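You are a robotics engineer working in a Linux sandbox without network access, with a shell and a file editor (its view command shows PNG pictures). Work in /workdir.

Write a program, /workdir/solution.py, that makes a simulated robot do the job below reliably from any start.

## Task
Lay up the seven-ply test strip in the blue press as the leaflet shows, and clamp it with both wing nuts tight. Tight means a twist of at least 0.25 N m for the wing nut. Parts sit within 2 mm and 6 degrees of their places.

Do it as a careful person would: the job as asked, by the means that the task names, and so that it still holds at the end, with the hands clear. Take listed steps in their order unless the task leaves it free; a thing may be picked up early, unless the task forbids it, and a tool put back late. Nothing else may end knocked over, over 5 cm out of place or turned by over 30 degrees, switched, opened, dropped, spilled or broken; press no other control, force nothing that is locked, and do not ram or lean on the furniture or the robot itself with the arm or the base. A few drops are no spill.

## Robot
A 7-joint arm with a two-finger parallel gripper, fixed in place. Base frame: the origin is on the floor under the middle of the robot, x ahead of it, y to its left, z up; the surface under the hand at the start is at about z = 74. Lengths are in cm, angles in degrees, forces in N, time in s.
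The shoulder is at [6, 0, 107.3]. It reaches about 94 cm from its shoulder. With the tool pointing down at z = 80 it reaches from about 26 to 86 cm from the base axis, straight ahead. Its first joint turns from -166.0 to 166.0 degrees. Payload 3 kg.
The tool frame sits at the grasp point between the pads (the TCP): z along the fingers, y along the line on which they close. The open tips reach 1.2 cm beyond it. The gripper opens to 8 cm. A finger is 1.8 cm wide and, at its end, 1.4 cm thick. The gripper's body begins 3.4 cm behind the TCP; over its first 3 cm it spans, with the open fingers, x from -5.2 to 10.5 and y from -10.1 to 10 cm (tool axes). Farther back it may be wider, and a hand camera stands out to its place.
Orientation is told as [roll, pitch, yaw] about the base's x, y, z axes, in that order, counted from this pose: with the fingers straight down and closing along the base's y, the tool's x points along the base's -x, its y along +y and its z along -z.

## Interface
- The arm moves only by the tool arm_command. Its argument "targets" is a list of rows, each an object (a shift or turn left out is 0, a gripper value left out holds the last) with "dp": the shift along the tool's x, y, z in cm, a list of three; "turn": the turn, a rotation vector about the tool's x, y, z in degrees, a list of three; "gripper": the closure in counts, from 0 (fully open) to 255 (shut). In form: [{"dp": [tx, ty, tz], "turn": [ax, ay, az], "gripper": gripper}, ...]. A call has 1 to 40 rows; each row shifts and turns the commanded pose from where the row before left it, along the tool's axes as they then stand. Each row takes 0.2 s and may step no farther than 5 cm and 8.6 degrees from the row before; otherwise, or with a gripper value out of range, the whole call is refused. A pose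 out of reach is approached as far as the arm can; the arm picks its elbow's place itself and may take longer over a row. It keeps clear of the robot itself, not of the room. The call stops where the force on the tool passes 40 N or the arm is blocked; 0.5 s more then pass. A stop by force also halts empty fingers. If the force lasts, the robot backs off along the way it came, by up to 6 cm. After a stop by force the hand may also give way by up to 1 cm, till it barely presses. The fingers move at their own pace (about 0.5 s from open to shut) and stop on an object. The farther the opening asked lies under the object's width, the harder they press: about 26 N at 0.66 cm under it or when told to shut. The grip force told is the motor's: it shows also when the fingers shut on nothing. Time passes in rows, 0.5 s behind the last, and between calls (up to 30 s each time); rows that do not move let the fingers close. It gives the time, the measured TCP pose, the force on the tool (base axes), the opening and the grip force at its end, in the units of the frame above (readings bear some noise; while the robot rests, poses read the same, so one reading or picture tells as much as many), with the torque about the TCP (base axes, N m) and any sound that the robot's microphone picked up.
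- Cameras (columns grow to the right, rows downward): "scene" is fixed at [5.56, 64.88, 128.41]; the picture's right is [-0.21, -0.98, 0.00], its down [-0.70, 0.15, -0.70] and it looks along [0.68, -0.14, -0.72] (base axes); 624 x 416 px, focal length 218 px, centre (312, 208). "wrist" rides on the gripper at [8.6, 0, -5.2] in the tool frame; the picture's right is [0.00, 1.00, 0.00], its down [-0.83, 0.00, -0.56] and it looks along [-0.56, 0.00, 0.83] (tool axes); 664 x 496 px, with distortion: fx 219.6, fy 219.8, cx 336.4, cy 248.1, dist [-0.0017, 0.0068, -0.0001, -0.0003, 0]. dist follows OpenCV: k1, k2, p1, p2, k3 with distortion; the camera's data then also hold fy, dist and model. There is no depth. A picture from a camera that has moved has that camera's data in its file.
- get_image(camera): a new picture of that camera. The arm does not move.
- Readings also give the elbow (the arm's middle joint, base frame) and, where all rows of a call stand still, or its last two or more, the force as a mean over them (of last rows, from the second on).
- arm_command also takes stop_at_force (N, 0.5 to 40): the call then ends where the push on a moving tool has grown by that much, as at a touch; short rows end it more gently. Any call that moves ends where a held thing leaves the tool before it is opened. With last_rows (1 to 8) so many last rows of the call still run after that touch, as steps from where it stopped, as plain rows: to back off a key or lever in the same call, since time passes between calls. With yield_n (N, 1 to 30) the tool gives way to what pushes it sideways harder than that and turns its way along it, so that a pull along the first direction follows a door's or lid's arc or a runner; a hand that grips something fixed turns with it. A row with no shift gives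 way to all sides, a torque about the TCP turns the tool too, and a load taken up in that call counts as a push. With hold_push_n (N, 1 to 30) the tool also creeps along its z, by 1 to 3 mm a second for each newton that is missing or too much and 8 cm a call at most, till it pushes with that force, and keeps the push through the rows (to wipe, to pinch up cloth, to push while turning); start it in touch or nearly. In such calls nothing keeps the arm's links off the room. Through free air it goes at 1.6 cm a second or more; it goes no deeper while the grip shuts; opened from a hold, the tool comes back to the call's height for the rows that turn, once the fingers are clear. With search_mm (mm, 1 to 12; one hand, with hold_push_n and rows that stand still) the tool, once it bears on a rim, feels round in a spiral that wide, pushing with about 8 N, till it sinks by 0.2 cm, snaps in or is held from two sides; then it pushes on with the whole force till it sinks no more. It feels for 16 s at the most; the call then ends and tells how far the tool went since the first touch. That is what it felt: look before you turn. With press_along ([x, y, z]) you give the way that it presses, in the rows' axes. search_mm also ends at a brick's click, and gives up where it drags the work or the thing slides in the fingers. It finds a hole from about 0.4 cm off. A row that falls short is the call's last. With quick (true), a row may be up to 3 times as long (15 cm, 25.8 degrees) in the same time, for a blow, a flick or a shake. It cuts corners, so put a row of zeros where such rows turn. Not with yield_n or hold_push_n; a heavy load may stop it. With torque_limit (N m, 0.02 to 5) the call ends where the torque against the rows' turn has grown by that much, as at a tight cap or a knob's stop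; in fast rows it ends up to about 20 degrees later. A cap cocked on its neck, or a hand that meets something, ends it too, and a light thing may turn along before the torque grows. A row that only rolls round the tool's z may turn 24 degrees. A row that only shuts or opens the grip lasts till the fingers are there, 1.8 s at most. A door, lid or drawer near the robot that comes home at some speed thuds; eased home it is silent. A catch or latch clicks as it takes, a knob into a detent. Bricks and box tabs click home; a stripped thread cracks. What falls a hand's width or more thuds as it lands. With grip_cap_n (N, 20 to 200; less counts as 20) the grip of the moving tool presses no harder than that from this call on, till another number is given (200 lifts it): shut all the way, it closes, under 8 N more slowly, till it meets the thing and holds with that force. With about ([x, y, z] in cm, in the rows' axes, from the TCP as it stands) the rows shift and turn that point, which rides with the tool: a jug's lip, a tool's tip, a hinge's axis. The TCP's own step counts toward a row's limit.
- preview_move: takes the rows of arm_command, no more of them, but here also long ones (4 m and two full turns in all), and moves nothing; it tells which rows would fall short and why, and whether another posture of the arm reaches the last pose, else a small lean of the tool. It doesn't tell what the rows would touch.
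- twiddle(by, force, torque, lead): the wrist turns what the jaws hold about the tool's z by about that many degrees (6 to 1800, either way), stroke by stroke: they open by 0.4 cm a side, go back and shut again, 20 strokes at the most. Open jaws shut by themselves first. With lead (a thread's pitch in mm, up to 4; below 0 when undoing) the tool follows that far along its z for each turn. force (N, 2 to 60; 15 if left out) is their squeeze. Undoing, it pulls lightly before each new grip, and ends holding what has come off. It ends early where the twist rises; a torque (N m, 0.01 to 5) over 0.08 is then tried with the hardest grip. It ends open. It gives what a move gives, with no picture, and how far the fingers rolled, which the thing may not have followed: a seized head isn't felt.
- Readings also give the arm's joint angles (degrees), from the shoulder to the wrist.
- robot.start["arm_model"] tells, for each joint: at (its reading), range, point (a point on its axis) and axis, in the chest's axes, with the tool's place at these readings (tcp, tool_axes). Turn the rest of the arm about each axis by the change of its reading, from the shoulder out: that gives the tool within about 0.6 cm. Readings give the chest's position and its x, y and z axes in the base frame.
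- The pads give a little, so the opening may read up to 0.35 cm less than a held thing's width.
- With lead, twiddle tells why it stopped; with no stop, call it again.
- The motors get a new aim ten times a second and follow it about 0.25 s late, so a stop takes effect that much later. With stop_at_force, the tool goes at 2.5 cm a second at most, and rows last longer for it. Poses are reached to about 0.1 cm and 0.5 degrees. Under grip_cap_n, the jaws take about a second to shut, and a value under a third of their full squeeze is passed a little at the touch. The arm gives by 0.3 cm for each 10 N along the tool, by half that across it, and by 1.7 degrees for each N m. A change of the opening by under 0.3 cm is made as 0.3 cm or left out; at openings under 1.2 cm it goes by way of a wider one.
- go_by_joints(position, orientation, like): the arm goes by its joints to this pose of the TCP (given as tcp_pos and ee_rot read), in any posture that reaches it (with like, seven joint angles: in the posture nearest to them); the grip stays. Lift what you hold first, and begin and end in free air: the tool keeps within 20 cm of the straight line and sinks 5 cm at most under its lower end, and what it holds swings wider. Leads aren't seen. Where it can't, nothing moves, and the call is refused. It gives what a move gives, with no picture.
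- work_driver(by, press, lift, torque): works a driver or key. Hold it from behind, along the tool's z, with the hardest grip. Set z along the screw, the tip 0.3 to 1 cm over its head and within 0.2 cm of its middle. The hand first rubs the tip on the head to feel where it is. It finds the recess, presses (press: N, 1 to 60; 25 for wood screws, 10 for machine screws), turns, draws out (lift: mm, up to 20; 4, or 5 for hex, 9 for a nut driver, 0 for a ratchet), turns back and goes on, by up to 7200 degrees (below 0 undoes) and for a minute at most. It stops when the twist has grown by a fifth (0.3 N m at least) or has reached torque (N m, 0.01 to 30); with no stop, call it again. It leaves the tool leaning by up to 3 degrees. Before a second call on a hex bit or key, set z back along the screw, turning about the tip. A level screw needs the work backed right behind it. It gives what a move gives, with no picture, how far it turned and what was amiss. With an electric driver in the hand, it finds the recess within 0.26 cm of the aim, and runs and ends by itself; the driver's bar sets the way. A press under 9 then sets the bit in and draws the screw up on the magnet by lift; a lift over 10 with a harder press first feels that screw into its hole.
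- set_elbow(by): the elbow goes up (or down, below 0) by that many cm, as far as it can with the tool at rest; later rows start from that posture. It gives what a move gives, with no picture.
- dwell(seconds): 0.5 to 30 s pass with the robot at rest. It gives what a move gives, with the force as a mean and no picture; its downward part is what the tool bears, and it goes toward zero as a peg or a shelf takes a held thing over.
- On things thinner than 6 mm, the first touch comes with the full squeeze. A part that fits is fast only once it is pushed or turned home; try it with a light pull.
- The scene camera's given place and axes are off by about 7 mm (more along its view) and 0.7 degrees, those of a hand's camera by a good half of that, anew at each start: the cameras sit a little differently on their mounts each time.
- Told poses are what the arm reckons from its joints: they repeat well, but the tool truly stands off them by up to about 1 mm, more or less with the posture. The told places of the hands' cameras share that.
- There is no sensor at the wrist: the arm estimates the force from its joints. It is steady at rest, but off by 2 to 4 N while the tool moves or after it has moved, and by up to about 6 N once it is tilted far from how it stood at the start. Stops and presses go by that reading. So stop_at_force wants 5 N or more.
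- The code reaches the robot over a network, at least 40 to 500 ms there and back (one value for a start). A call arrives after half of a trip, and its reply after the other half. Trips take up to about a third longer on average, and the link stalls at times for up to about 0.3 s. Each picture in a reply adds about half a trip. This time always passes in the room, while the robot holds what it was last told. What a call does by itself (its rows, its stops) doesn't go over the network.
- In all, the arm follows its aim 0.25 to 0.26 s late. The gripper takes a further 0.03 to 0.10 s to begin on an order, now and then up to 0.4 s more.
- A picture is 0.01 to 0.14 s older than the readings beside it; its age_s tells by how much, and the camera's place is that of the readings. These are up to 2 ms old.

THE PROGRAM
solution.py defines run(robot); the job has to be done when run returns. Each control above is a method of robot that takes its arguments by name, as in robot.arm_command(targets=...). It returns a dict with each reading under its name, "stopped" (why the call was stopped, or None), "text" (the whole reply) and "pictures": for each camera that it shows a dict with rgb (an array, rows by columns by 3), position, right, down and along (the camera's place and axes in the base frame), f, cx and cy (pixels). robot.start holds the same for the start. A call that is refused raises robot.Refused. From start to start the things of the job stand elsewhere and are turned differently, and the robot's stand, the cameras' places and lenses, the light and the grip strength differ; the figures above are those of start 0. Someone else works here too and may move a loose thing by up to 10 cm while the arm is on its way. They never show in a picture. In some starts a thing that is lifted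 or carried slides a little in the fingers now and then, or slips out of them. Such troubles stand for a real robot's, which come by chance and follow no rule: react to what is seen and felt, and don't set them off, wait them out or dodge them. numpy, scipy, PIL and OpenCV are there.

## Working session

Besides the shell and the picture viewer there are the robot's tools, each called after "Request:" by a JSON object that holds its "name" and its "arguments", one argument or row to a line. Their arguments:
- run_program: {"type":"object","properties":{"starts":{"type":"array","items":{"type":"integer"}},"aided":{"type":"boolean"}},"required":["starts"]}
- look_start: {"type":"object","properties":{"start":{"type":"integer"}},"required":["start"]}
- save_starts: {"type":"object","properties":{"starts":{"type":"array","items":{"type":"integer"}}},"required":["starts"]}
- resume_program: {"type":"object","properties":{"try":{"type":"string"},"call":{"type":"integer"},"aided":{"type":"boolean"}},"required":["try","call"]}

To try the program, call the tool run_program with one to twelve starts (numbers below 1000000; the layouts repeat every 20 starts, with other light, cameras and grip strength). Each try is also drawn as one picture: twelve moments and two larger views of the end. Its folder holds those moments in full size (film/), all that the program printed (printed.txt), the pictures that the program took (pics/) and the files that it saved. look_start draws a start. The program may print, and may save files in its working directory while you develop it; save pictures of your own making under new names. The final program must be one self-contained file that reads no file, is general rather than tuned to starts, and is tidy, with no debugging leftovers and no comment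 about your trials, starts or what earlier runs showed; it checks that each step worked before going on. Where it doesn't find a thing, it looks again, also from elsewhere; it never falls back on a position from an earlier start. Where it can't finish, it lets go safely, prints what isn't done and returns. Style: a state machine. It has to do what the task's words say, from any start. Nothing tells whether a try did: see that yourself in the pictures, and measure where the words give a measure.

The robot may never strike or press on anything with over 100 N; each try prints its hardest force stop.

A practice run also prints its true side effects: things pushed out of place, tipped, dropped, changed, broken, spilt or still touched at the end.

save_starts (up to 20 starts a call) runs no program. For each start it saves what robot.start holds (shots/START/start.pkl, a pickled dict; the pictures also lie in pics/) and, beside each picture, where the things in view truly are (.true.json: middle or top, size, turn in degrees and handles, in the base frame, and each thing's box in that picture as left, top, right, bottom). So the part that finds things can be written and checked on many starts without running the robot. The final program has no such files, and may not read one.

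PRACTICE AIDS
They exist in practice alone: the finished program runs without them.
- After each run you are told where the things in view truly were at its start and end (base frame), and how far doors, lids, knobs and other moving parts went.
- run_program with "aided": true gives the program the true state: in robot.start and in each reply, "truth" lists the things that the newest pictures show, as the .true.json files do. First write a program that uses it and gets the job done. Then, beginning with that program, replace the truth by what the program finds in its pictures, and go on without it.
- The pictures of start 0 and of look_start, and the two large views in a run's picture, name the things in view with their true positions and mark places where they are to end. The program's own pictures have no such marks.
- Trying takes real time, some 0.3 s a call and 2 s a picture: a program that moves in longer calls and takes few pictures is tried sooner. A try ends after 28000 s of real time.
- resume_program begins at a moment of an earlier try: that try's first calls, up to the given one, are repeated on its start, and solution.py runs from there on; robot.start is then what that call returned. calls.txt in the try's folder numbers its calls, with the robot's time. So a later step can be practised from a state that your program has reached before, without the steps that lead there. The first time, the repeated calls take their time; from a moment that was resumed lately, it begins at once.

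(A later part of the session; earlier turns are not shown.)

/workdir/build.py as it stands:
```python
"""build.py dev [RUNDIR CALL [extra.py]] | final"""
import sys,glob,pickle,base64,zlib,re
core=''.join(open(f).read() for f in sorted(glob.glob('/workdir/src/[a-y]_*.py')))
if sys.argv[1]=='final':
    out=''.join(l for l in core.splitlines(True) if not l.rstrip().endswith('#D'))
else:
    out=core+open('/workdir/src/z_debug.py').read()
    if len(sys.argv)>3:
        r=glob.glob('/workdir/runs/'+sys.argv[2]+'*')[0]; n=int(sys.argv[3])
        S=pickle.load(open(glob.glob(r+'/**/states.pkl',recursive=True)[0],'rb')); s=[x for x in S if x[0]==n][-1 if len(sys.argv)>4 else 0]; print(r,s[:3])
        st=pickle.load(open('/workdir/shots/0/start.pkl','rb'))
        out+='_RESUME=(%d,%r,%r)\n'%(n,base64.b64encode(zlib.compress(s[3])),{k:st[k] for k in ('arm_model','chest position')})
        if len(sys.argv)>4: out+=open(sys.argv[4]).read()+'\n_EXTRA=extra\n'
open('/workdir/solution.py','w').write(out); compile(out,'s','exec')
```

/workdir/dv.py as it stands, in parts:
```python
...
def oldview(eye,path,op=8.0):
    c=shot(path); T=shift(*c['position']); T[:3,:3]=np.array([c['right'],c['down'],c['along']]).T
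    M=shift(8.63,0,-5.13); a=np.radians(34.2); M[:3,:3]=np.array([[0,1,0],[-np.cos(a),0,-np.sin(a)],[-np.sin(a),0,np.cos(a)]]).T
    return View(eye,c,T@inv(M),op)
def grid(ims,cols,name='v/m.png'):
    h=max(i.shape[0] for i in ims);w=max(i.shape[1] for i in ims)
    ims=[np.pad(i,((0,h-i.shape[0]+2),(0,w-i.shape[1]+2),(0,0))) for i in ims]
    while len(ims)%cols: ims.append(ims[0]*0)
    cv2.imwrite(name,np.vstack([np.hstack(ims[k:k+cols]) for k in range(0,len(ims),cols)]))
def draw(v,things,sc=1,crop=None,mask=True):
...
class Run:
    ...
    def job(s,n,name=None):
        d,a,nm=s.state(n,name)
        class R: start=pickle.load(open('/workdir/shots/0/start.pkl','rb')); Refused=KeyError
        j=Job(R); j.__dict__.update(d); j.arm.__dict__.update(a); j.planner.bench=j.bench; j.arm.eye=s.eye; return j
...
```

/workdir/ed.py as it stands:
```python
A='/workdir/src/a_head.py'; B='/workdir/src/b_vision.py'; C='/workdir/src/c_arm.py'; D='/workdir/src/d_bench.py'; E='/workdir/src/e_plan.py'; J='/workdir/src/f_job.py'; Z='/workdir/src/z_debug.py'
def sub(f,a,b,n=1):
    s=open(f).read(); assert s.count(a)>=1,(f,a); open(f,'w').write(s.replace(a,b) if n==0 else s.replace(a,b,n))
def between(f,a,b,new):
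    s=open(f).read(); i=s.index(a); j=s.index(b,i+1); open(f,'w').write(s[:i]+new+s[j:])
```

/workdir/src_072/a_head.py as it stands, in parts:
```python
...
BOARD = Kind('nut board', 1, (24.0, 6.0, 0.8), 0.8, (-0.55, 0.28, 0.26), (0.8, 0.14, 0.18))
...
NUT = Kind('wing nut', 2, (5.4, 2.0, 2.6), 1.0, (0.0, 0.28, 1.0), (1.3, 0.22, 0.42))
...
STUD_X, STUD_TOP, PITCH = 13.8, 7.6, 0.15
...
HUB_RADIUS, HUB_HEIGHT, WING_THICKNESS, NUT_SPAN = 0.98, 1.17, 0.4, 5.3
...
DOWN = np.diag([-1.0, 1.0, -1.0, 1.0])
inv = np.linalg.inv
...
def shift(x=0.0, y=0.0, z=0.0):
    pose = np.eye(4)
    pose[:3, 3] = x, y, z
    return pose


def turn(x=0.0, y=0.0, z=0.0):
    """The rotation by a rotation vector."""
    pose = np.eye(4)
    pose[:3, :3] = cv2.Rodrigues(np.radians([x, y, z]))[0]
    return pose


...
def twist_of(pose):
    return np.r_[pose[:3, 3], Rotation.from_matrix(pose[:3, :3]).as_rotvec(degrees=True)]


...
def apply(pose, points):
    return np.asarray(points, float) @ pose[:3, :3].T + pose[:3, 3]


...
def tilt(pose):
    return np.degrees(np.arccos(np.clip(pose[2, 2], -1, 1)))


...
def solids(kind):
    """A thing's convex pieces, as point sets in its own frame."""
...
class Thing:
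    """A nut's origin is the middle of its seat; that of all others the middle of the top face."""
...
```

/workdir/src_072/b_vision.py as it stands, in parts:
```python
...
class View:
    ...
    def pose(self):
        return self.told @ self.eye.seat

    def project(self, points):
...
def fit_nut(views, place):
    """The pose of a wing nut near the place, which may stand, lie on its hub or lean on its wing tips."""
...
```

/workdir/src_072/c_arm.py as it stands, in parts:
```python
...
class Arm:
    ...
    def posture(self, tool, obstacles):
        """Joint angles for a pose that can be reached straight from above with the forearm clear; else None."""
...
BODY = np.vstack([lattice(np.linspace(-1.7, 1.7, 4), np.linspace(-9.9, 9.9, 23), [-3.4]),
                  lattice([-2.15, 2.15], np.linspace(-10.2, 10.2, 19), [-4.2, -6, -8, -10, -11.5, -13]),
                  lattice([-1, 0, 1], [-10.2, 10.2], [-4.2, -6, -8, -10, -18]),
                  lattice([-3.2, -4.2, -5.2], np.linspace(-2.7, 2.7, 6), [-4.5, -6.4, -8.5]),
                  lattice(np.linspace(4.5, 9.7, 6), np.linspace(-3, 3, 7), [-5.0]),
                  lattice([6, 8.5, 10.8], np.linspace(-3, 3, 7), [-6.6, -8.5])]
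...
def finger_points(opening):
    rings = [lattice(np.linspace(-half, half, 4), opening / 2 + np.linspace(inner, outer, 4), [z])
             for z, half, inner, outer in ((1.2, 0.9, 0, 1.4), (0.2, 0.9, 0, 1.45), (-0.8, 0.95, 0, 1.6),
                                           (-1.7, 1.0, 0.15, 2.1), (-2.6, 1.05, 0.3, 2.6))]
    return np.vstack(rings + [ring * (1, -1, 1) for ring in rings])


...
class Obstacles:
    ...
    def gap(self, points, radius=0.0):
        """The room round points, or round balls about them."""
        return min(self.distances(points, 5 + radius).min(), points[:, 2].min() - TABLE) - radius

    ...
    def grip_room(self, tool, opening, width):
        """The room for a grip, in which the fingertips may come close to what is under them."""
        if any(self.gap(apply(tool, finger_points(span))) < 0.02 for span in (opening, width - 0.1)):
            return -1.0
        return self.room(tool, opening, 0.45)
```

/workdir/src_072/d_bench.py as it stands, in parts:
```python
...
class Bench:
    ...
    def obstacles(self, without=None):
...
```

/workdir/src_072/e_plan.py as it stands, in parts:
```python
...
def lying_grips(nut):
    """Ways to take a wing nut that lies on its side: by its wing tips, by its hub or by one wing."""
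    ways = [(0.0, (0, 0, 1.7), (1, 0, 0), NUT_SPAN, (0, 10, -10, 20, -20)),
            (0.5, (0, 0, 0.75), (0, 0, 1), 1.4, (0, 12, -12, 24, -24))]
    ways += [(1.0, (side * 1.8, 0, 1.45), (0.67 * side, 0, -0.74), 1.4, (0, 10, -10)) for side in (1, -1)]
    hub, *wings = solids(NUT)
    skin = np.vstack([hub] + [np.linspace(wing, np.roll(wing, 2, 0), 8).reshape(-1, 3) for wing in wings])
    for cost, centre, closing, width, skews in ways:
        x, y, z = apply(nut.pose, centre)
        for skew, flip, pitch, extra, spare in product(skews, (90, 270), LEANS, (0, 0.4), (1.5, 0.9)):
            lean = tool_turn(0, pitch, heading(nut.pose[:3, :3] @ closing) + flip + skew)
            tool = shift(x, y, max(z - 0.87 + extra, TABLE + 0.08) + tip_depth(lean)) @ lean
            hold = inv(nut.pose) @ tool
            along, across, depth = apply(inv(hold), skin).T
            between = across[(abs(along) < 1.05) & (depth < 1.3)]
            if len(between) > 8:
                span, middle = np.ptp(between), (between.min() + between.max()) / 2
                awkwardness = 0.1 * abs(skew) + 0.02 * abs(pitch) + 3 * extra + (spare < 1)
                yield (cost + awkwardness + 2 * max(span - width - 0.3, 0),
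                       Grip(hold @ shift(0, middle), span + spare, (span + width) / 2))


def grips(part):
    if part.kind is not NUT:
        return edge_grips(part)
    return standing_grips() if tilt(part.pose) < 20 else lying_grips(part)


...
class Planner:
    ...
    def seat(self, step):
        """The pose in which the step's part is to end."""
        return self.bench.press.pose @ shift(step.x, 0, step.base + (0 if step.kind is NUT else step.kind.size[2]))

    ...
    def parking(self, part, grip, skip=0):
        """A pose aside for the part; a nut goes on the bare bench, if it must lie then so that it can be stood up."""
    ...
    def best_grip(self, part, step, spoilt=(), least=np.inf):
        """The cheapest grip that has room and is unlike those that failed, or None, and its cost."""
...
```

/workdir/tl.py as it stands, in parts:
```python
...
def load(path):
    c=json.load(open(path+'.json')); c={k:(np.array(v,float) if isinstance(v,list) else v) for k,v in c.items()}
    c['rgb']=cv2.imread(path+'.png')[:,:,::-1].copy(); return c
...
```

View /workdir/runs/074_start508/film.png

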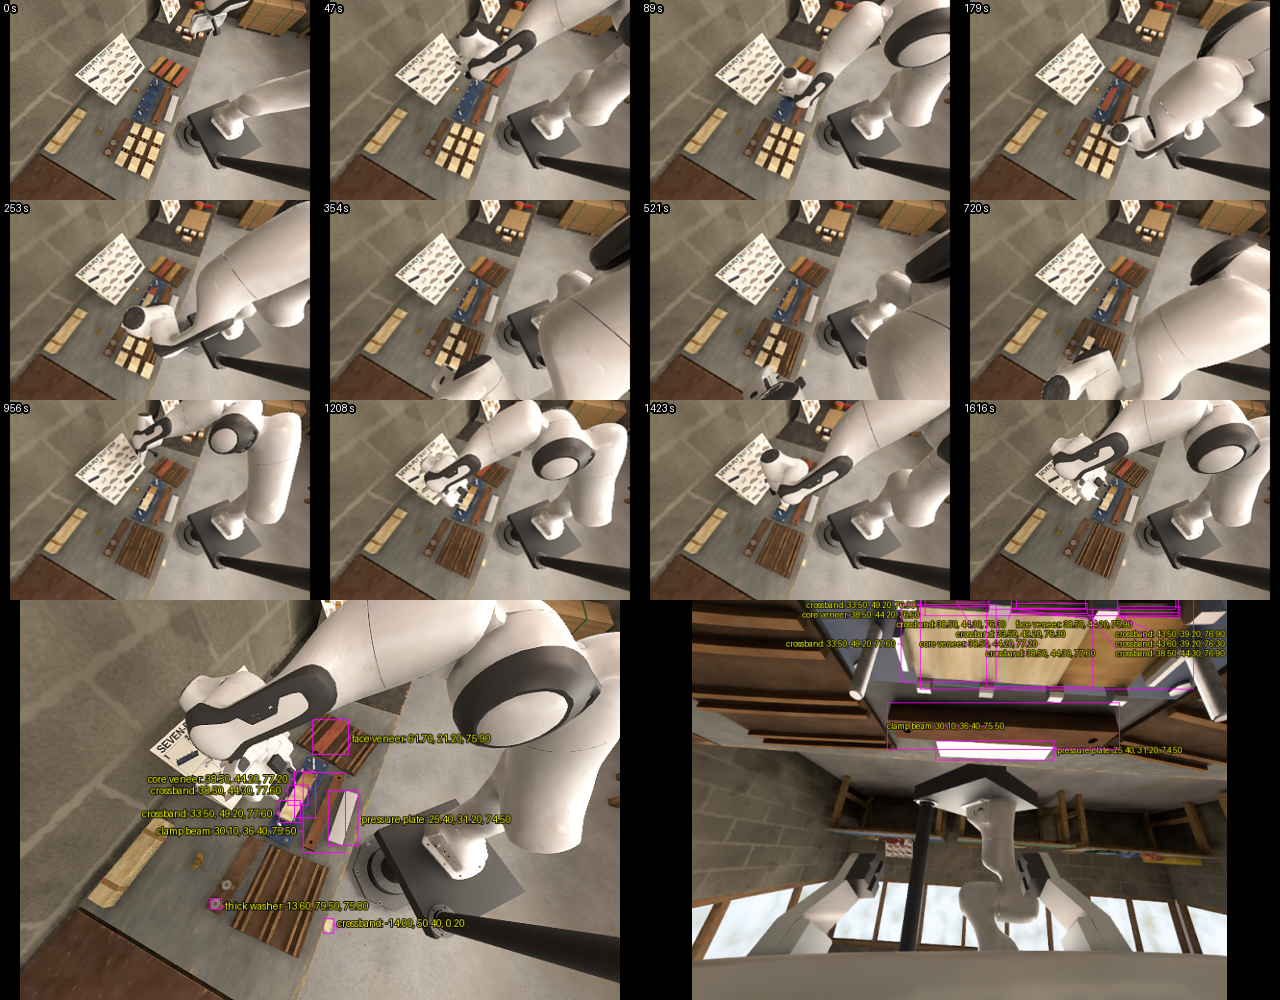

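```bash
cd /workdir && cat > chk508.py <<'E'
from dv import *
r=Run('074_start508'); j=r.job(161,'choose'); b=j.bench
b.waiting=[t for t in b.waiting if t.kind is BOARD]
b.laid=[Thing(s.kind,j.planner.seat(s)) for s in j.steps[:-1]]
b.laid[-1].pose=shift(*b.laid[-1].pose[:2,3],b.press.pose[2,3]+STUD_TOP-0.11)@turn(z=-105)
F=sorted(glob.glob('runs/073_start508/pics/*wrist.png'))
def V(f): return oldview(r.eye,f[:-4])
if __name__=='__main__':
    print(j.step, twist_of(b.press.pose), twist_of(b.laid[-1].pose))
    for f in F[-60:-30]:
        v=V(f); print(f[-13:-10],twist_of(v.tool@DOWN).round(0),end=' | ')
E
timeout 100 python chk508.py; tail -75 runs/073_start508/calls.txt | awk '{printf "%s:%s ",$2,substr($4,1,3)}'
```

```text
Step(name='wing nut 2', kind=Kind(name='wing nut', count=2, size=(5.4, 2.0, 2.6), top=1.0, tint=(0.0, 0.28, 1.0), spread=(1.3, 0.22, 0.42)), x=-13.8, base=6.65) [ 38.5   44.2   75.83   0.     0.   135.09] [  28.72   53.94   83.32   -0.     -0.   -105.  ]
725 [ 26.  47.  92.   0.   0. -44.] | 727 [26. 47. 92.  0. -0. 36.] | 729 [ 27.  47.  92.   0.   0. 116.] | 732 [ 27.  47.  87.   0.   0. 116.] | 735 [27. 47. 87.  0. -0. 36.] | 738 [ 25.  43.  86.  10.  -0. -44.] | 743 [ 26.  47.  92.   0.   0. -14.] | 745 [26. 47. 92.  0.  0. 66.] | 747 [ 27.  47.  92.   0.  -0. 146.] | 750 [ 25.  43.  87.  -1. -13. 146.] | 752 [27. 47. 86.  0. -0. 66.] | 754 [ 25.  43.  87.  10.  -3. -14.] | 759 [26. 47. 92.  0.  0. 16.] | 761 [27. 47. 92.  0.  0. 96.] | 763 [ 26.  47.  92.   0.   0. 176.] | 766 [ 25.  43.  86.  -6. -14. 175.] | 768 [27. 47. 86.  0. -0. 96.] | 770 [25. 43. 86.  9. -5. 16.] | 776 [ 26.  47.  92.   0.  -0. -44.] | 778 [26. 47. 92.  0. -0. 36.] | 780 [ 27.  47.  92.   0.   0. 116.] | 783 [ 27.  47.  87.   0.   0. 116.] | 785 [27. 47. 87.  0. -0.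 36.] | 788 [ 25.  43.  86.  11.  -0. -44.] | 793 [ 27.  47.  92.  -0.   0. -14.] | 795 [26. 47. 92.  0.  0. 66.] | 797 [ 27.  47.  92.   0.  -0. 146.] | 800 [ 25.  43.  86.  -1. -13. 146.] | 802 [27. 47. 86.  0. -0. 66.] | 804 [ 25.  43.  86.  10.  -3. -14.] | 1423.2:go_ 1423.4:get 1426.4:go_ 1426.6:get 1429.6:go_ 1429.8:get 1433.0:dwe 1434.1:arm 1435.0:arm 1437.4:go_ 1437.6:get 1440.5:go_ 1440.7:get 1443.7:go_ 1443.9:get 1452.2:arm 1453.3:go_ 1453.5:get 1456.5:go_ 1456.7:get 1458.7:go_ 1460.6:go_ 1460.8:get 1463.8:dwe 1464.9:arm 1465.8:arm 1467.4:go_ 1467.6:get 1470.6:go_ 1470.8:get 1473.7:go_ 1473.9:get 1482.2:arm 1483.7:go_ 1483.9:get 1486.9:go_ 1487.1:get 1490.1:go_ 1490.3:get 1493.2:dwe 1494.3:arm 1495.2:arm 1496.8:go_ 1497.0:get 1500.0:go_ 1500.2:get 1503.2:go_ 1503.4:get 1511.5:arm 1513.0:go_ 1513.2:get 1516.2:go_ 1516.4:get 1519.4:go_ 1519.6:get 1522.6:dwe 1523.7:arm 1524.6:arm 1527.0:go_ 1527.2:get 1530.2:go_ 1530.3:get 1533.3:go_ 1533.5:get 1541.9:arm 1543.2:go_ 1543.4:get 1546.4:go_ 1546.6:get 1548.7:go_ 1550.5:go_ 1550.7:get 1553.6:arm 1554.5:arm 1555.8:arm 
```

```bash
cd /workdir && cat > chk508b.py <<'E'
from chk508 import *
import collections
vs=[V('runs/073_start508/pics/%d_wrist.png'%k) for k in (783,785,788)]
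nut=fit_nut(vs,np.array([26.8,46.8,75.0])); print(nut.score,tilt(nut.pose),twist_of(inv(b.press.pose)@nut.pose),apply(inv(b.press.pose),nut.middle),'axis',(inv(b.press.pose)@nut.pose)[:3,2],'wings',(inv(b.press.pose)@nut.pose)[:3,0])
pickle.dump(nut.pose,open('nut508.pkl','wb'))
b.waiting.append(nut); ob=b.obstacles(nut)
print('gap of nut',ob.gap(apply(nut.pose,np.vstack(solids(NUT)))))
rows=[]
for cost,g in grips(nut):
    tool=nut.pose@g.hold
    f=min(ob.gap(apply(tool,finger_points(s))) for s in (g.opening,g.width-0.1)); body=ob.gap(apply(tool,BODY))
    rows.append((min(f,body-0.15),round(f,2),round(body,2),round(cost,1),round(g.width,1),twist_of(inv(b.press.pose)@tool)[:3].round(1).tolist(),(inv(b.press.pose)@tool)[:3,2].round(2).tolist(),j.arm.posture(tool,ob) is not None if min(f,body)>-0.5 else None))
rows.sort(key=lambda r:-r[0]); print(len(rows))
for x in rows[:12]: print(*x[1:])
grid([draw(v,[nut],2,[c[0]-70,c[1]-70,c[0]+70,c[1]+70],False) for v in vs for c in [np.clip(v.project(nut.middle),70,420)]],3)
E
timeout 200 python chk508b.py
```

```text
0.8784159666973838 125.53765322807459 [ 10.13   7.58  -0.42 125.48   5.77   4.84] [10.25  6.61 -1.12] axis [ 0.1  -0.81 -0.58] wings [0.99 0.1  0.02]
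gap of nut -0.2604155583615295
1408
-0.31 0.26 2.3 5.3 [10.3, 6.2, -0.3] [-0.02, -0.27, -0.96] True
-0.31 0.26 3.5 5.3 [10.3, 6.2, -0.3] [-0.02, -0.27, -0.96] True
-0.33 0.26 1.3 5.3 [10.3, 6.2, -0.3] [-0.02, -0.27, -0.96] True
-0.33 0.26 2.5 5.3 [10.3, 6.2, -0.3] [-0.02, -0.27, -0.96] True
-0.41 0.7 1.0 5.3 [10.3, 6.2, -0.3] [0.08, -0.74, -0.67] True
-0.41 0.7 2.0 5.3 [10.3, 6.2, -0.3] [0.08, -0.74, -0.67] True
-0.41 0.7 2.2 5.3 [10.3, 6.2, -0.3] [0.08, -0.74, -0.67] True
-0.41 0.7 3.2 5.3 [10.3, 6.2, -0.3] [0.08, -0.74, -0.67] True
-0.41 0.47 2.0 5.3 [10.3, 6.2, -0.3] [-0.05, -0.74, -0.67] True
-0.41 0.47 3.0 5.3 [10.3, 6.2, -0.3] [-0.05, -0.74, -0.67] True
-0.41 0.47 3.2 5.3 [10.3, 6.2, -0.3] [-0.05, -0.74, -0.67] True
-0.41 0.47 4.2 5.3 [10.3, 6.2, -0.3] [-0.05, -0.74, -0.67] True
```

View /workdir/v/m.png

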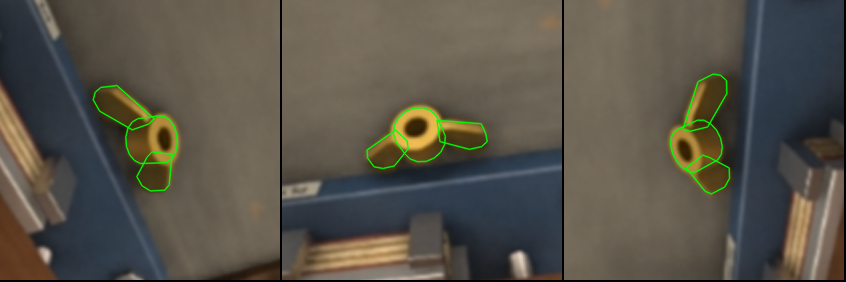

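```bash
cd /workdir && python - <<'E'
from ed import *
sub(E,"""    ways = [(0.0, (0, 0, 1.7), (1, 0, 0), NUT_SPAN, (0, 10, -10, 20, -20)),
""","""    ways = [(0.0, (0, 0, 1.7), (1, 0, 0), NUT_SPAN, (0, 10, -10, 20, -20)),
            (5.0, (0, 0, 0.8), (1, 0, 0), NUT_SPAN, (0, 10, -10, 20, -20)),
""")
E
cat > chk508c.py <<'E'
from chk508 import *
import dv
dv.log=lambda *a:None
nut=Thing(NUT,pickle.load(open('nut508.pkl','rb'))); b.waiting.append(nut)
if sys.argv[1]=='0':
    t=time.time(); g,c=j.planner.best_grip(nut,j.step); print('508:',round(c,1),g and (twist_of(g.hold).round(1),round(g.opening,1),round(g.width,1), j.planner.parking(nut,g) is not None),round(time.time()-t,1),flush=True)
P=np.vstack(solids(NUT)); x=(10.2,3)[int(sys.argv[1])]
for lying in (119,90,0):
    row=[]
    for yaw in range(0,360 if lying else 180,30):
        p=turn(z=yaw)@turn(x=lying); q=apply(p,P)
        nut.pose=b.press.pose@shift(x,5.2-q[:,1].min(),-1.8-q[:,2].min())@p
        ob=b.obstacles(nut); best=None
        for cost,g in sorted(grips(nut),key=lambda o:o[0]):
            tool=nut.pose@g.hold
            if ob.grip_room(tool,g.opening,g.width)>-0.15 and j.arm.posture(tool,ob) is not None: best=cost;break
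        row.append('--' if best is None else '%.1f'%best)
    print(x,lying,*row,flush=True)
E
(timeout 240 python chk508c.py 0 > o0.txt 2>&1 & timeout 240 python chk508c.py 1 > o1.txt 2>&1; wait); cat o0.txt o1.txt
```

```text
508: 24.3 (array([  0.2,   0.4,   0.5,  34.8,  24. , -78.8]), np.float64(6.9), np.float64(5.3), True) 5.6
10.2 119 5.2 5.5 1.0 1.2 1.5 1.5 0.2 1.7 1.5 1.0 1.9 2.3
10.2 90 5.2 2.2 0.5 0.5 1.0 1.2 0.2 1.2 1.0 0.5 0.9 2.2
10.2 0 7.8 10.5 1.8 1.8 3.0 12.1
3 119 5.2 2.3 1.5 1.0 1.5 1.5 0.2 1.5 1.5 1.0 1.7 5.9
3 90 5.2 2.2 0.9 0.5 1.0 1.2 0.2 1.2 1.0 0.5 1.9 2.2
3 0 3.8 12.1 3.0 1.0 3.0 12.1
```

```bash
cd /workdir && python build.py final && python lint.py; grep -n -E '#D|dbg|STOP|[^.]log\(|open\(|print\(' solution.py; awk 'length>120' solution.py | wc -l; diff final_072.py solution.py; cp solution.py final_075.py; rm -rf src_075; cp -r src src_075
```

```text
never read: []
821:                middle, (length, width), angle = cv2.minAreaRect(self.footprint(plies))
830:    def footprint(things):
866:        hull = cv2.convexHull(self.footprint([home for home in self.homes if home.kind is not WASHER] + [self.press]))
1302:                print('Setback: %s.' % trouble)
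1873:        print('Done: the strip is clamped, with twists of %.2f and %.2f N m.' % (nuts[0].twist, nuts[1].twist))
1913:        print('Not done: %s.' % ', '.join(left + ['tightening the nuts']))
0
1021a1022
>             (5.0, (0, 0, 0.8), (1, 0, 0), NUT_SPAN, (0, 10, -10, 20, -20)),
```

Request:
{"name": "run_program", "arguments": {
  "starts": [510,511,512,513,514,516,517,520,523,524,526,528]
}}

```text
start 510: the program ran to its end; ended at 1431 s after 731 calls; force stops 0; side effects: none; picture: runs/075_start510/film.png
truly, at the start (base frame, cm): face veneer middle [54.7, 11.0, 75.9], turned -57.0 degrees; crossband middle [-1.5, 64.4, 76.0], turned -41.0 degrees; crossband middle [5.7, 58.6, 76.0], turned -39.0 degrees; crossband middle [12.9, 52.8, 76.0], turned -40.0 degrees; core veneer middle [61.5, 15.6, 75.9], turned -56.0 degrees; crossband middle [3.7, 70.8, 76.0], turned -36.0 degrees; crossband middle [10.9, 65.1, 76.0], turned -38.0 degrees; crossband middle [18.1, 59.3, 76.0], turned -39.0 degrees; core veneer middle [75.3, 24.6, 75.9], turned -57.0 degrees; crossband middle [8.9, 77.3, 76.0], turned -41.0 degrees; crossband middle [16.1, 71.5, 76.0], turned -40.0 degrees; crossband middle [23.3, 65.8, 76.0], turned -37.0 degrees; face veneer middle [68.3, 20.3, 75.9], turned -57.0 degrees; pressure plate middle [30.5, 34.6, 74.5], turned -51.0 degrees; clamp beam middle [38.0, 37.8, 75.5], turned -45.0 degrees; thick washer middle [17.9, 83.1, 75.8], turned -47.0 degrees
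truly, at the end (base frame, cm): pressure plate middle [45.7, 44.2, 78.5], turned -45.0 degrees; clamp beam middle [45.7, 44.2, 80.5], turned -45.0 degrees; thick washer middle [35.9, 53.9, 82.2], turned -62.0 degrees; wing nut middle [55.4, 34.4, 83.7], turned 91.0 degrees; wing nut middle [35.9, 53.9, 83.7], turned 18.0 degrees; nut board middle [24.7, 75.8, 74.8], turned -47.0 degrees; wide stick board middle [10.9, 65.1, 74.9], turned -39.0 degrees; leaflet middle [69.7, 59.9, 87.3], turned -52.0 degrees
Done: the strip is clamped, with twists of 0.85 and 0.58 N m.

start 511: the program ran to its end; ended at 1480 s after 750 calls; force stops 0; side effects: none; picture: runs/075_start511/film.png
truly, at the start (base frame, cm): face veneer middle [58.5, -1.0, 75.9], turned -46.0 degrees; crossband middle [1.8, 54.3, 76.0], turned -49.0 degrees; crossband middle [8.1, 47.6, 76.0], turned -47.0 degrees; crossband middle [14.4, 40.9, 76.0], turned -48.0 degrees; core veneer middle [64.2, 4.8, 75.9], turned -44.0 degrees; crossband middle [7.9, 60.0, 76.0], turned -45.0 degrees; crossband middle [14.2, 53.3, 76.0], turned -46.0 degrees; crossband middle [20.4, 46.5, 76.0], turned -47.0 degrees; core veneer middle [75.9, 16.4, 75.9], turned -45.0 degrees; crossband middle [14.0, 65.7, 76.0], turned -49.0 degrees; crossband middle [20.2, 58.9, 76.0], turned -49.0 degrees; crossband middle [26.5, 52.2, 76.0], turned -45.0 degrees; face veneer middle [69.9, 10.8, 75.9], turned -45.0 degrees; pressure plate middle [40.2, 16.2, 74.5], turned -52.0 degrees; clamp beam middle [38.2, 29.2, 75.5], turned -46.0 degrees; wing nut middle [26.8, 65.9, 75.8], turned -13.0 degrees
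truly, at the end (base frame, cm): face veneer middle [45.6, 37.2, 75.9], turned -45.0 degrees; crossband middle [40.6, 42.2, 76.9], turned -45.0 degrees; crossband middle [40.6, 42.1, 76.3], turned -45.0 degrees; core veneer middle [45.6, 37.2, 76.6], turned -45.0 degrees; crossband middle [45.6, 37.2, 76.9], turned -45.0 degrees; core veneer middle [45.7, 37.1, 77.2], turned -45.0 degrees; face veneer middle [45.6, 37.1, 77.9], turned -45.0 degrees; pressure plate middle [45.7, 37.1, 78.5], turned -45.0 degrees; clamp beam middle [45.7, 37.1, 80.5], turned -45.0 degrees; thick washer middle [35.9, 46.8, 82.2], turned -53.0 degrees; wing nut middle [55.4, 27.4, 83.7], turned 83.0 degrees; wing nut middle [35.9, 46.9, 83.7], turned 141.0 degrees; wide stick board middle [14.2, 53.3, 74.9], turned -47.0 degrees; nut board middle [23.2, 71.3, 74.8], turned -37.0 degrees; leaflet middle [73.2, 49.3, 87.3], turned -26.0 degrees
Setback: the move was stopped: the held thing left the tool; the commanded pose is now the measured one.
Done: the strip is clamped, with twists of 0.65 and 0.72 N m.

start 512: the program ran to its end; ended at 1732 s after 764 calls; force stops 0; side effects: none; picture: runs/075_start512/film.png
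truly, at the start (base frame, cm): face veneer middle [53.5, 7.7, 75.9], turned -49.0 degrees; crossband middle [3.2, 62.7, 76.0], turned -49.0 degrees; crossband middle [9.5, 56.0, 76.0], turned -47.0 degrees; crossband middle [15.8, 49.3, 76.0], turned -48.0 degrees; core veneer middle [59.5, 13.2, 75.9], turned -47.0 degrees; crossband middle [9.3, 68.4, 76.0], turned -44.0 degrees; crossband middle [15.5, 61.7, 76.0], turned -46.0 degrees; crossband middle [21.8, 54.9, 76.0], turned -47.0 degrees; core veneer middle [71.8, 24.1, 75.9], turned -48.0 degrees; crossband middle [15.3, 74.0, 76.0], turned -49.0 degrees; crossband middle [21.6, 67.3, 76.0], turned -48.0 degrees; crossband middle [27.9, 60.6, 76.0], turned -45.0 degrees; face veneer middle [65.5, 18.8, 75.9], turned -48.0 degrees; pressure plate middle [36.2, 26.3, 74.5], turned -49.0 degrees; clamp beam middle [38.5, 36.2, 75.5], turned -44.0 degrees; thick washer middle [25.9, 82.7, 75.8], turned -24.0 degrees
truly, at the end (base frame, cm): pressure plate middle [45.6, 44.2, 78.5], turned -45.0 degrees; clamp beam middle [45.6, 44.2, 80.5], turned -45.0 degrees; thick washer middle [55.4, 34.4, 82.2], turned -70.0 degrees; thick washer middle [35.9, 54.0, 82.2], turned -41.0 degrees; wing nut middle [35.9, 54.0, 83.7], turned 17.0 degrees; wing nut middle [55.4, 34.4, 83.7], turned 70.0 degrees; wide stick board middle [15.5, 61.7, 74.9], turned -47.0 degrees; leaflet middle [65.9, 56.9, 87.3], turned -37.0 degrees; nut board middle [35.1, 78.7, 74.8], turned -24.0 degrees
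Setback: the wing nut is not where it was.
Done: the strip is clamped, with twists of 0.75 and 0.72 N m.

start 513: the program ran to its end; ended at 1786 s after 828 calls; force stops 0; side effects: none; picture: runs/075_start513/film.png
truly, at the start (base frame, cm): face veneer middle [61.8, -1.9, 75.9], turned -64.0 degrees; crossband middle [3.1, 54.0, 76.0], turned -51.0 degrees; crossband middle [9.2, 47.1, 76.0], turned -49.0 degrees; crossband middle [15.3, 40.2, 76.0], turned -50.0 degrees; core veneer middle [69.1, 1.9, 75.9], turned -63.0 degrees; crossband middle [9.4, 59.5, 76.0], turned -46.0 degrees; crossband middle [15.4, 52.6, 76.0], turned -48.0 degrees; crossband middle [21.5, 45.7, 76.0], turned -49.0 degrees; core veneer middle [83.8, 9.1, 75.9], turned -64.0 degrees; crossband middle [15.6, 65.0, 76.0], turned -51.0 degrees; crossband middle [21.7, 58.1, 76.0], turned -50.0 degrees; crossband middle [27.7, 51.2, 76.0], turned -47.0 degrees; face veneer middle [76.3, 5.7, 75.9], turned -64.0 degrees; pressure plate middle [41.3, 13.8, 74.5], turned -39.0 degrees; clamp beam middle [40.0, 28.1, 75.5], turned -42.0 degrees; thick washer middle [20.3, 74.0, 75.8], turned -32.0 degrees
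truly, at the end (base frame, cm): core veneer middle [49.2, 33.6, 76.6], turned -45.0 degrees; crossband middle [44.1, 38.6, 77.6], turned -45.0 degrees; crossband middle [49.1, 33.6, 76.9], turned -45.0 degrees; crossband middle [54.2, 28.6, 76.3], turned 135.0 degrees; crossband middle [54.2, 28.6, 77.5], turned 135.0 degrees; crossband middle [49.1, 33.6, 77.5], turned -45.0 degrees; crossband middle [54.2, 28.6, 76.9], turned 135.0 degrees; face veneer middle [49.1, 33.6, 77.9], turned -45.0 degrees; pressure plate middle [49.1, 33.6, 78.5], turned -45.0 degrees; clamp beam middle [49.1, 33.6, 80.5], turned -45.0 degrees; thick washer middle [58.9, 23.9, 82.2], turned -76.0 degrees; thick washer middle [39.4, 43.3, 82.2], turned -47.0 degrees; wing nut middle [58.9, 23.8, 83.7], turned 121.0 degrees; wing nut middle [39.4, 43.3, 83.7], turned 144.0 degrees; leaflet middle [70.0, 51.4, 87.3], turned -51.0 degrees; long stick board middle [72.7, 3.7, 74.9], turned -64.0 degrees
Setback: the move was stopped: stopped in row 6: the held thing left the tool; the commanded pose is now the measured one.
Setback: the move was stopped: stopped in row 4: the held thing left the tool; the commanded pose is now the measured one.
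Done: the strip is clamped, with twists of 0.59 and 0.71 N m.

start 514: the program ran to its end; ended at 1559 s after 708 calls; force stops 0; side effects: none; picture: runs/075_start514/film.png
truly, at the start (base frame, cm): face veneer middle [55.0, 4.4, 75.9], turned -51.0 degrees; crossband middle [-1.0, 55.9, 76.0], turned -43.0 degrees; crossband middle [6.0, 50.0, 76.0], turned -40.0 degrees; crossband middle [13.0, 44.1, 76.0], turned -41.0 degrees; core veneer middle [61.2, 9.7, 75.9], turned -49.0 degrees; crossband middle [4.3, 62.3, 76.0], turned -38.0 degrees; crossband middle [11.4, 56.3, 76.0], turned -40.0 degrees; crossband middle [18.4, 50.4, 76.0], turned -40.0 degrees; core veneer middle [73.8, 20.2, 75.9], turned -50.0 degrees; crossband middle [9.7, 68.6, 76.0], turned -43.0 degrees; crossband middle [16.7, 62.7, 76.0], turned -42.0 degrees; crossband middle [23.7, 56.8, 76.0], turned -38.0 degrees; face veneer middle [67.4, 15.2, 75.9], turned -50.0 degrees; pressure plate middle [29.6, 22.5, 74.5], turned -51.0 degrees; clamp beam middle [35.7, 28.4, 75.5], turned 131.0 degrees; wing nut middle [3.5, 76.0, 75.0], turned 6.0 degrees
truly, at the end (base frame, cm): face veneer middle [42.1, 40.8, 75.9], turned -45.0 degrees; crossband middle [37.1, 45.7, 76.9], turned -45.0 degrees; crossband middle [42.0, 40.8, 76.3], turned -45.0 degrees; crossband middle [37.1, 45.7, 76.3], turned -45.0 degrees; core veneer middle [42.0, 40.7, 76.6], turned -45.0 degrees; crossband middle [37.1, 45.7, 77.6], turned -45.0 degrees; crossband middle [42.0, 40.7, 76.9], turned -45.0 degrees; crossband middle [47.1, 35.7, 76.3], turned 135.0 degrees; core veneer middle [42.0, 40.7, 77.2], turned -45.0 degrees; crossband middle [47.1, 35.7, 77.5],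 turned 135.0 degrees; crossband middle [42.0, 40.7, 77.5], turned -45.0 degrees; crossband middle [47.1, 35.7, 76.9], turned -45.0 degrees; face veneer middle [42.0, 40.7, 77.9], turned -45.0 degrees; pressure plate middle [42.0, 40.7, 78.5], turned -45.0 degrees; clamp beam middle [42.0, 40.7, 80.5], turned 135.0 degrees; thick washer middle [51.9, 31.0, 82.2], turned -91.0 degrees
Done: the strip is clamped, with twists of 0.70 and 0.66 N m.

start 516: the program ran to its end; ended at 1748 s after 782 calls; force stops 0; side effects: none; picture: runs/075_start516/film.png
truly, at the start (base frame, cm): face veneer middle [53.4, -46.5, 75.9], turned -102.0 degrees; crossband middle [48.0, 31.0, 76.0], turned -90.0 degrees; crossband middle [48.4, 21.8, 76.0], turned -88.0 degrees; crossband middle [48.8, 12.6, 76.0], turned -89.0 degrees; core veneer middle [61.4, -47.9, 75.9], turned -100.0 degrees; crossband middle [56.3, 31.3, 76.0], turned -85.0 degrees; crossband middle [56.7, 22.1, 76.0], turned -87.0 degrees; crossband middle [57.1, 12.9, 76.0], turned -87.0 degrees; core veneer middle [77.5, -51.1, 75.9], turned -101.0 degrees; crossband middle [64.6, 31.7, 76.0], turned -90.0 degrees; crossband middle [65.0, 22.5, 76.0], turned -89.0 degrees; crossband middle [65.4, 13.3, 76.0], turned -86.0 degrees; face veneer middle [69.5, -49.3, 75.9], turned -101.0 degrees; pressure plate middle [49.2, -14.3, 74.5], turned -79.0 degrees; clamp beam middle [58.1, -10.7, 75.5], turned -89.0 degrees; thick washer middle [75.9, 27.4, 75.8], turned -94.0 degrees
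truly, at the end (base frame, cm): face veneer middle [68.6, -16.0, 75.9], turned -90.0 degrees; crossband middle [68.5, -15.9, 76.3], turned -90.0 degrees; core veneer middle [68.5, -16.1, 76.6], turned -90.0 degrees; crossband middle [68.5, -15.9, 76.9], turned -90.0 degrees; crossband middle [68.5, -8.9, 76.9], turned -90.0 degrees; core veneer middle [68.5, -16.0, 77.2], turned -90.0 degrees; crossband middle [68.5, -15.9, 77.6], turned -90.0 degrees; crossband middle [68.5, -8.9, 77.6], turned -90.0 degrees; face veneer middle [68.5, -16.0, 77.9], turned -90.0 degrees; pressure plate middle [68.5, -16.0, 78.5], turned -90.0 degrees; clamp beam middle [68.5, -16.1, 80.5], turned -90.0 degrees; thick washer middle [68.5, -2.2, 82.2], turned -121.0 degrees; wing nut middle [68.5, -29.8, 83.7], turned -101.0 degrees; wing nut middle [68.5, -2.2, 83.7], turned 102.0 degrees; nut board middle [75.3, 17.5, 74.8], turned -94.0 degrees; wide stick board middle [56.7, 22.1, 74.9], turned -87.0 degrees
Done: the strip is clamped, with twists of 0.88 and 1.11 N m.

start 517: the program ran to its end; ended at 1472 s after 698 calls; force stops 1, the hardest at 40 N; side effects: none; picture: runs/075_start517/film.png
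truly, at the start (base frame, cm): face veneer middle [29.1, -38.3, 75.9], turned -92.0 degrees; crossband middle [28.3, 36.4, 76.0], turned -85.0 degrees; crossband middle [29.5, 27.3, 76.0], turned -83.0 degrees; crossband middle [30.7, 18.2, 76.0], turned -84.0 degrees; core veneer middle [37.3, -38.3, 75.9], turned -90.0 degrees; crossband middle [36.6, 37.5, 76.0], turned -80.0 degrees; crossband middle [37.8, 28.4, 76.0], turned -82.0 degrees; crossband middle [38.9, 19.2, 76.0], turned -82.0 degrees; core veneer middle [53.7, -38.7, 75.9], turned -91.0 degrees; crossband middle [44.8, 38.6, 76.0], turned -85.0 degrees; crossband middle [46.0, 29.4, 76.0], turned -84.0 degrees; crossband middle [47.2, 20.3, 76.0], turned -81.0 degrees; face veneer middle [45.5, -38.3, 75.9], turned -91.0 degrees; pressure plate middle [29.6, -0.4, 74.5], turned 78.0 degrees; clamp beam middle [38.4, -6.6, 75.5], turned -89.0 degrees; thick washer middle [65.6, 39.3, 75.8], turned -94.0 degrees
truly, at the end (base frame, cm): face veneer middle [48.6, -6.0, 75.9], turned -90.0 degrees; crossband middle [48.5, 1.1, 76.9], turned -90.0 degrees; crossband middle [48.5, -5.9, 76.3], turned -90.0 degrees; core veneer middle [48.5, -6.0, 76.6], turned -90.0 degrees; crossband middle [48.5, 1.1, 77.6], turned -90.0 degrees; crossband middle [48.5, -5.9, 76.9], turned -90.0 degrees; crossband middle [48.5, -5.9, 77.6], turned -90.0 degrees; pressure plate middle [48.5, -6.0, 78.5], turned 90.0 degrees; clamp beam middle [48.5, -5.9, 80.5], turned -90.0 degrees; thick washer middle [48.5, 7.8, 82.3], turned -123.0 degrees; wing nut middle [48.5, -19.8, 83.7], turned 173.0 degrees; wing nut middle [48.5, 7.8, 83.8], turned 175.0 degrees; wide stick board middle [37.8, 28.4, 74.9], turned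 -83.0 degrees; nut board middle [64.9, 29.4, 74.8], turned -94.0 degrees; leaflet middle [74.1, -14.3, 87.3], turned -84.0 degrees
Done: the strip is clamped, with twists of 0.65 and 0.71 N m.

start 520: the program ran to its end; ended at 1487 s after 700 calls; force stops 0; side effects: none; picture: runs/075_start520/film.png
truly, at the start (base frame, cm): face veneer middle [66.5, -4.2, 75.9], turned -51.0 degrees; crossband middle [10.2, 50.8, 76.0], turned -43.0 degrees; crossband middle [17.2, 44.8, 76.0], turned -41.0 degrees; crossband middle [24.2, 38.8, 76.0], turned -42.0 degrees; core veneer middle [72.7, 1.2, 75.9], turned -49.0 degrees; crossband middle [15.7, 57.1, 76.0], turned -38.0 degrees; crossband middle [22.6, 51.1, 76.0], turned -40.0 degrees; crossband middle [29.6, 45.0, 76.0], turned -41.0 degrees; core veneer middle [85.3, 11.7, 75.9], turned -50.0 degrees; crossband middle [21.1, 63.4, 76.0], turned -43.0 degrees; crossband middle [28.1, 57.3, 76.0], turned -42.0 degrees; crossband middle [35.0, 51.3, 76.0], turned -39.0 degrees; face veneer middle [78.8, 6.6, 75.9], turned -50.0 degrees; pressure plate middle [42.3, 21.0, 74.5], turned -39.0 degrees; clamp beam middle [45.4, 28.3, 75.5], turned -45.0 degrees; thick washer middle [28.2, 73.4, 75.8], turned -33.0 degrees
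truly, at the end (base frame, cm): crossband middle [56.1, 33.6, 76.3], turned -45.0 degrees; crossband middle [51.2, 38.6, 76.3], turned -45.0 degrees; core veneer middle [56.2, 33.6, 76.6], turned -45.0 degrees; crossband middle [61.2, 28.6, 76.9], turned 135.0 degrees; crossband middle [56.1, 33.6, 76.9], turned -45.0 degrees; crossband middle [51.2, 38.6, 76.9], turned -45.0 degrees; core veneer middle [56.2, 33.7, 77.2], turned -45.0 degrees; crossband middle [61.2, 28.6, 77.6], turned 135.0 degrees; crossband middle [56.2, 33.7, 77.5], turned -45.0 degrees; crossband middle [51.2, 38.6, 77.6], turned -45.0 degrees; face veneer middle [56.3, 33.6, 77.9], turned -45.0 degrees; pressure plate middle [56.2, 33.6, 78.5], turned -45.0 degrees; clamp beam middle [56.2, 33.6, 80.5], turned -45.0 degrees; thick washer middle [46.5, 43.4, 82.2], turned -48.0 degrees; wing nut middle [46.5, 43.3, 83.7], turned -49.0 degrees; wide stick board middle [22.6, 51.1, 74.9], turned -41.0 degrees
Done: the strip is clamped, with twists of 0.87 and 1.06 N m.

start 523: the program ran to its end; ended at 1774 s after 804 calls; force stops 0; side effects: none; picture: runs/075_start523/film.png
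truly, at the start (base frame, cm): face veneer middle [42.3, -40.4, 75.9], turned -86.0 degrees; crossband middle [37.4, 39.7, 76.0], turned -90.0 degrees; crossband middle [37.7, 30.6, 76.0], turned -88.0 degrees; crossband middle [38.1, 21.4, 76.0], turned -89.0 degrees; core veneer middle [50.4, -39.5, 75.9], turned -84.0 degrees; crossband middle [45.7, 40.0, 76.0], turned -86.0 degrees; crossband middle [46.0, 30.9, 76.0], turned -87.0 degrees; crossband middle [46.4, 21.7, 76.0], turned -88.0 degrees; core veneer middle [66.8, -38.1, 75.9], turned -85.0 degrees; crossband middle [54.0, 40.3, 76.0], turned -90.0 degrees; crossband middle [54.3, 31.1, 76.0], turned -89.0 degrees; crossband middle [54.6, 22.0, 76.0], turned -86.0 degrees; face veneer middle [58.6, -38.6, 75.9], turned -85.0 degrees; pressure plate middle [41.3, 1.5, 74.5], turned -90.0 degrees; clamp beam middle [49.2, -2.4, 75.5], turned -89.0 degrees; thick washer middle [77.3, 39.3, 75.8], turned -84.0 degrees
truly, at the end (base frame, cm): pressure plate middle [58.5, -6.0, 78.5], turned -90.0 degrees; clamp beam middle [58.5, -6.0, 80.5], turned -90.0 degrees; thick washer middle [58.5, -19.8, 82.2], turned -146.0 degrees; thick washer middle [58.6, 7.8, 82.3], turned -115.0 degrees; wing nut middle [58.5, -19.8, 83.6], turned -47.0 degrees; wing nut middle [58.5, 7.8, 83.8], turned -2.0 degrees; long stick board middle [54.5, -39.2, 74.9], turned -85.0 degrees; leaflet middle [85.9, -7.5, 87.3], turned -79.0 degrees
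Done: the strip is clamped, with twists of 0.61 and 0.81 N m.

start 524: the program ran to its end; ended at 1632 s after 785 calls; force stops 0; side effects: none; picture: runs/075_start524/film.png
truly, at the start (base frame, cm): face veneer middle [66.5, 7.9, 75.9], turned -62.0 degrees; crossband middle [11.0, 62.1, 76.0], turned -51.0 degrees; crossband middle [17.1, 55.2, 76.0], turned -49.0 degrees; crossband middle [23.2, 48.3, 76.0], turned -50.0 degrees; core veneer middle [73.6, 12.0, 75.9], turned -60.0 degrees; crossband middle [17.3, 67.6, 76.0], turned -46.0 degrees; crossband middle [23.4, 60.7, 76.0], turned -48.0 degrees; crossband middle [29.4, 53.7, 76.0], turned -49.0 degrees; core veneer middle [88.0, 19.9, 75.9], turned -61.0 degrees; crossband middle [23.5, 73.0, 76.0], turned -51.0 degrees; crossband middle [29.6, 66.1, 76.0], turned -50.0 degrees; crossband middle [35.7, 59.2, 76.0], turned -47.0 degrees; face veneer middle [80.7, 16.2, 75.9], turned -61.0 degrees; pressure plate middle [36.4, 33.4, 74.5], turned -41.0 degrees; clamp beam middle [49.1, 33.1, 75.5], turned -51.0 degrees; thick washer middle [29.9, 82.2, 75.8], turned -40.0 degrees
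truly, at the end (base frame, cm): face veneer middle [56.2, 40.7, 75.9], turned -45.0 degrees; crossband middle [51.2, 45.7, 76.9], turned -45.0 degrees; crossband middle [56.2, 40.7, 76.3], turned -45.0 degrees; crossband middle [51.3, 45.7, 76.3], turned -45.0 degrees; core veneer middle [56.2, 40.6, 76.6], turned -45.0 degrees; crossband middle [51.2, 45.7, 77.6], turned -45.0 degrees; crossband middle [56.1, 40.7, 76.9], turned -45.0 degrees; crossband middle [56.2, 40.7, 77.6], turned -45.0 degrees; face veneer middle [56.2, 40.7, 77.9], turned -45.0 degrees; pressure plate middle [56.2, 40.7, 78.5], turned -45.0 degrees; clamp beam middle [56.2, 40.7, 80.5], turned -45.0 degrees; thick washer middle [46.5, 50.4, 82.3], turned -54.0 degrees; wing nut middle [46.5, 50.4, 83.7], turned -144.0 degrees; wing nut middle [66.0, 30.9, 83.7], turned 57.0 degrees; wide stick board middle [23.4, 60.7, 74.9], turned -49.0 degrees; nut board middle [37.6, 75.7, 74.8], turned -40.0 degrees
Done: the strip is clamped, with twists of 0.58 and 0.56 N m.

start 526: the program ran to its end; ended at 1523 s after 739 calls; force stops 0; side effects: none; picture: runs/075_start526/film.png
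truly, at the start (base frame, cm): face veneer middle [58.2, 3.5, 75.9], turned -71.0 degrees; crossband middle [-1.4, 59.3, 76.0], turned -52.0 degrees; crossband middle [4.7, 52.4, 76.0], turned -49.0 degrees; crossband middle [10.7, 45.4, 76.0], turned -50.0 degrees; core veneer middle [65.9, 6.4, 75.9], turned -69.0 degrees; crossband middle [4.9, 64.7, 76.0], turned -47.0 degrees; crossband middle [10.9, 57.8, 76.0], turned -49.0 degrees; crossband middle [17.0, 50.8, 76.0], turned -49.0 degrees; core veneer middle [81.3, 12.0, 75.9], turned -70.0 degrees; crossband middle [11.2, 70.2, 76.0], turned -52.0 degrees; crossband middle [17.2, 63.2, 76.0], turned -51.0 degrees; crossband middle [23.2, 56.3, 76.0], turned -47.0 degrees; face veneer middle [73.5, 9.4, 75.9], turned -70.0 degrees; pressure plate middle [27.8, 27.4, 74.5], turned -48.0 degrees; clamp beam middle [39.9, 27.4, 75.5], turned -40.0 degrees; thick washer middle [25.8, 74.9, 75.8], turned -48.0 degrees
truly, at the end (base frame, cm): face veneer middle [45.6, 37.2, 75.9], turned -45.0 degrees; crossband middle [45.6, 37.2, 76.9], turned -45.0 degrees; crossband middle [45.6, 37.2, 76.3], turned -45.0 degrees; crossband middle [40.6, 42.1, 76.3], turned -45.0 degrees; core veneer middle [45.6, 37.1, 76.6], turned -45.0 degrees; crossband middle [40.6, 42.1, 77.6], turned -45.0 degrees; crossband middle [45.6, 37.2, 77.6], turned -45.0 degrees; face veneer middle [45.6, 37.1, 77.9], turned -45.0 degrees; pressure plate middle [45.6, 37.1, 78.5], turned -45.0 degrees; clamp beam middle [45.7, 37.1, 80.5], turned -45.0 degrees; thick washer middle [35.9, 46.9, 82.2], turned -63.0 degrees; wing nut middle [55.4, 27.4, 83.7], turned 83.0 degrees; wing nut middle [35.9, 46.9, 83.7], turned 41.0 degrees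; nut board middle [32.4, 67.4, 74.8], turned -48.0 degrees; leaflet middle [66.2, 58.0, 87.3], turned -49.0 degrees; wide stick board middle [10.9, 57.8, 74.9], turned -49.0 degrees
Done: the strip is clamped, with twists of 0.56 and 0.83 N m.

start 528: the program ran to its end; ended at 1670 s after 744 calls; force stops 0; side effects: none; picture: runs/075_start528/film.png
truly, at the start (base frame, cm): face veneer middle [48.3, 11.8, 75.9], turned -57.0 degrees; crossband middle [-4.2, 60.2, 76.0], turned -45.0 degrees; crossband middle [2.6, 54.0, 76.0], turned -43.0 degrees; crossband middle [9.4, 47.7, 76.0], turned -44.0 degrees; core veneer middle [55.0, 16.5, 75.9], turned -55.0 degrees; crossband middle [1.4, 66.3, 76.0], turned -40.0 degrees; crossband middle [8.2, 60.1, 76.0], turned -42.0 degrees; crossband middle [15.0, 53.9, 76.0], turned -42.0 degrees; core veneer middle [68.7, 25.5, 75.9], turned -56.0 degrees; crossband middle [7.0, 72.4, 76.0], turned -45.0 degrees; crossband middle [13.8, 66.2, 76.0], turned -44.0 degrees; crossband middle [20.6, 60.0, 76.0], turned -41.0 degrees; face veneer middle [61.7, 21.2, 75.9], turned -56.0 degrees; pressure plate middle [25.4, 31.2, 74.5], turned 139.0 degrees; clamp beam middle [30.2, 36.4, 75.5], turned -44.0 degrees; thick washer middle [13.6, 79.5, 75.8], turned -46.0 degrees
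truly, at the end (base frame, cm): face veneer middle [38.6, 44.2, 75.9], turned -45.0 degrees; crossband middle [33.6, 49.2, 76.9], turned -45.0 degrees; crossband middle [38.5, 44.3, 76.3], turned -45.0 degrees; crossband middle [33.6, 49.2, 76.3], turned -45.0 degrees; core veneer middle [38.5, 44.2, 76.6], turned -45.0 degrees; crossband middle [33.6, 49.2, 77.6], turned -45.0 degrees; crossband middle [38.5, 44.3, 76.9], turned -45.0 degrees; crossband middle [43.6, 39.2, 76.3], turned 135.0 degrees; core veneer middle [38.5, 44.2, 77.2], turned -45.0 degrees; crossband middle [43.6, 39.2, 77.5], turned 135.0 degrees; crossband middle [38.5, 44.3, 77.6], turned -45.0 degrees; crossband middle [43.6, 39.2, 76.9], turned 135.0 degrees; face veneer middle [38.5, 44.2, 77.9], turned -45.0 degrees; pressure plate middle [38.5, 44.2, 78.5], turned 135.0 degrees; clamp beam middle [38.6, 44.2, 80.5], turned -45.0 degrees; thick washer middle [28.8, 53.9, 82.2], turned -74.0 degrees
Done: the strip is clamped, with twists of 0.61 and 0.67 N m.
```

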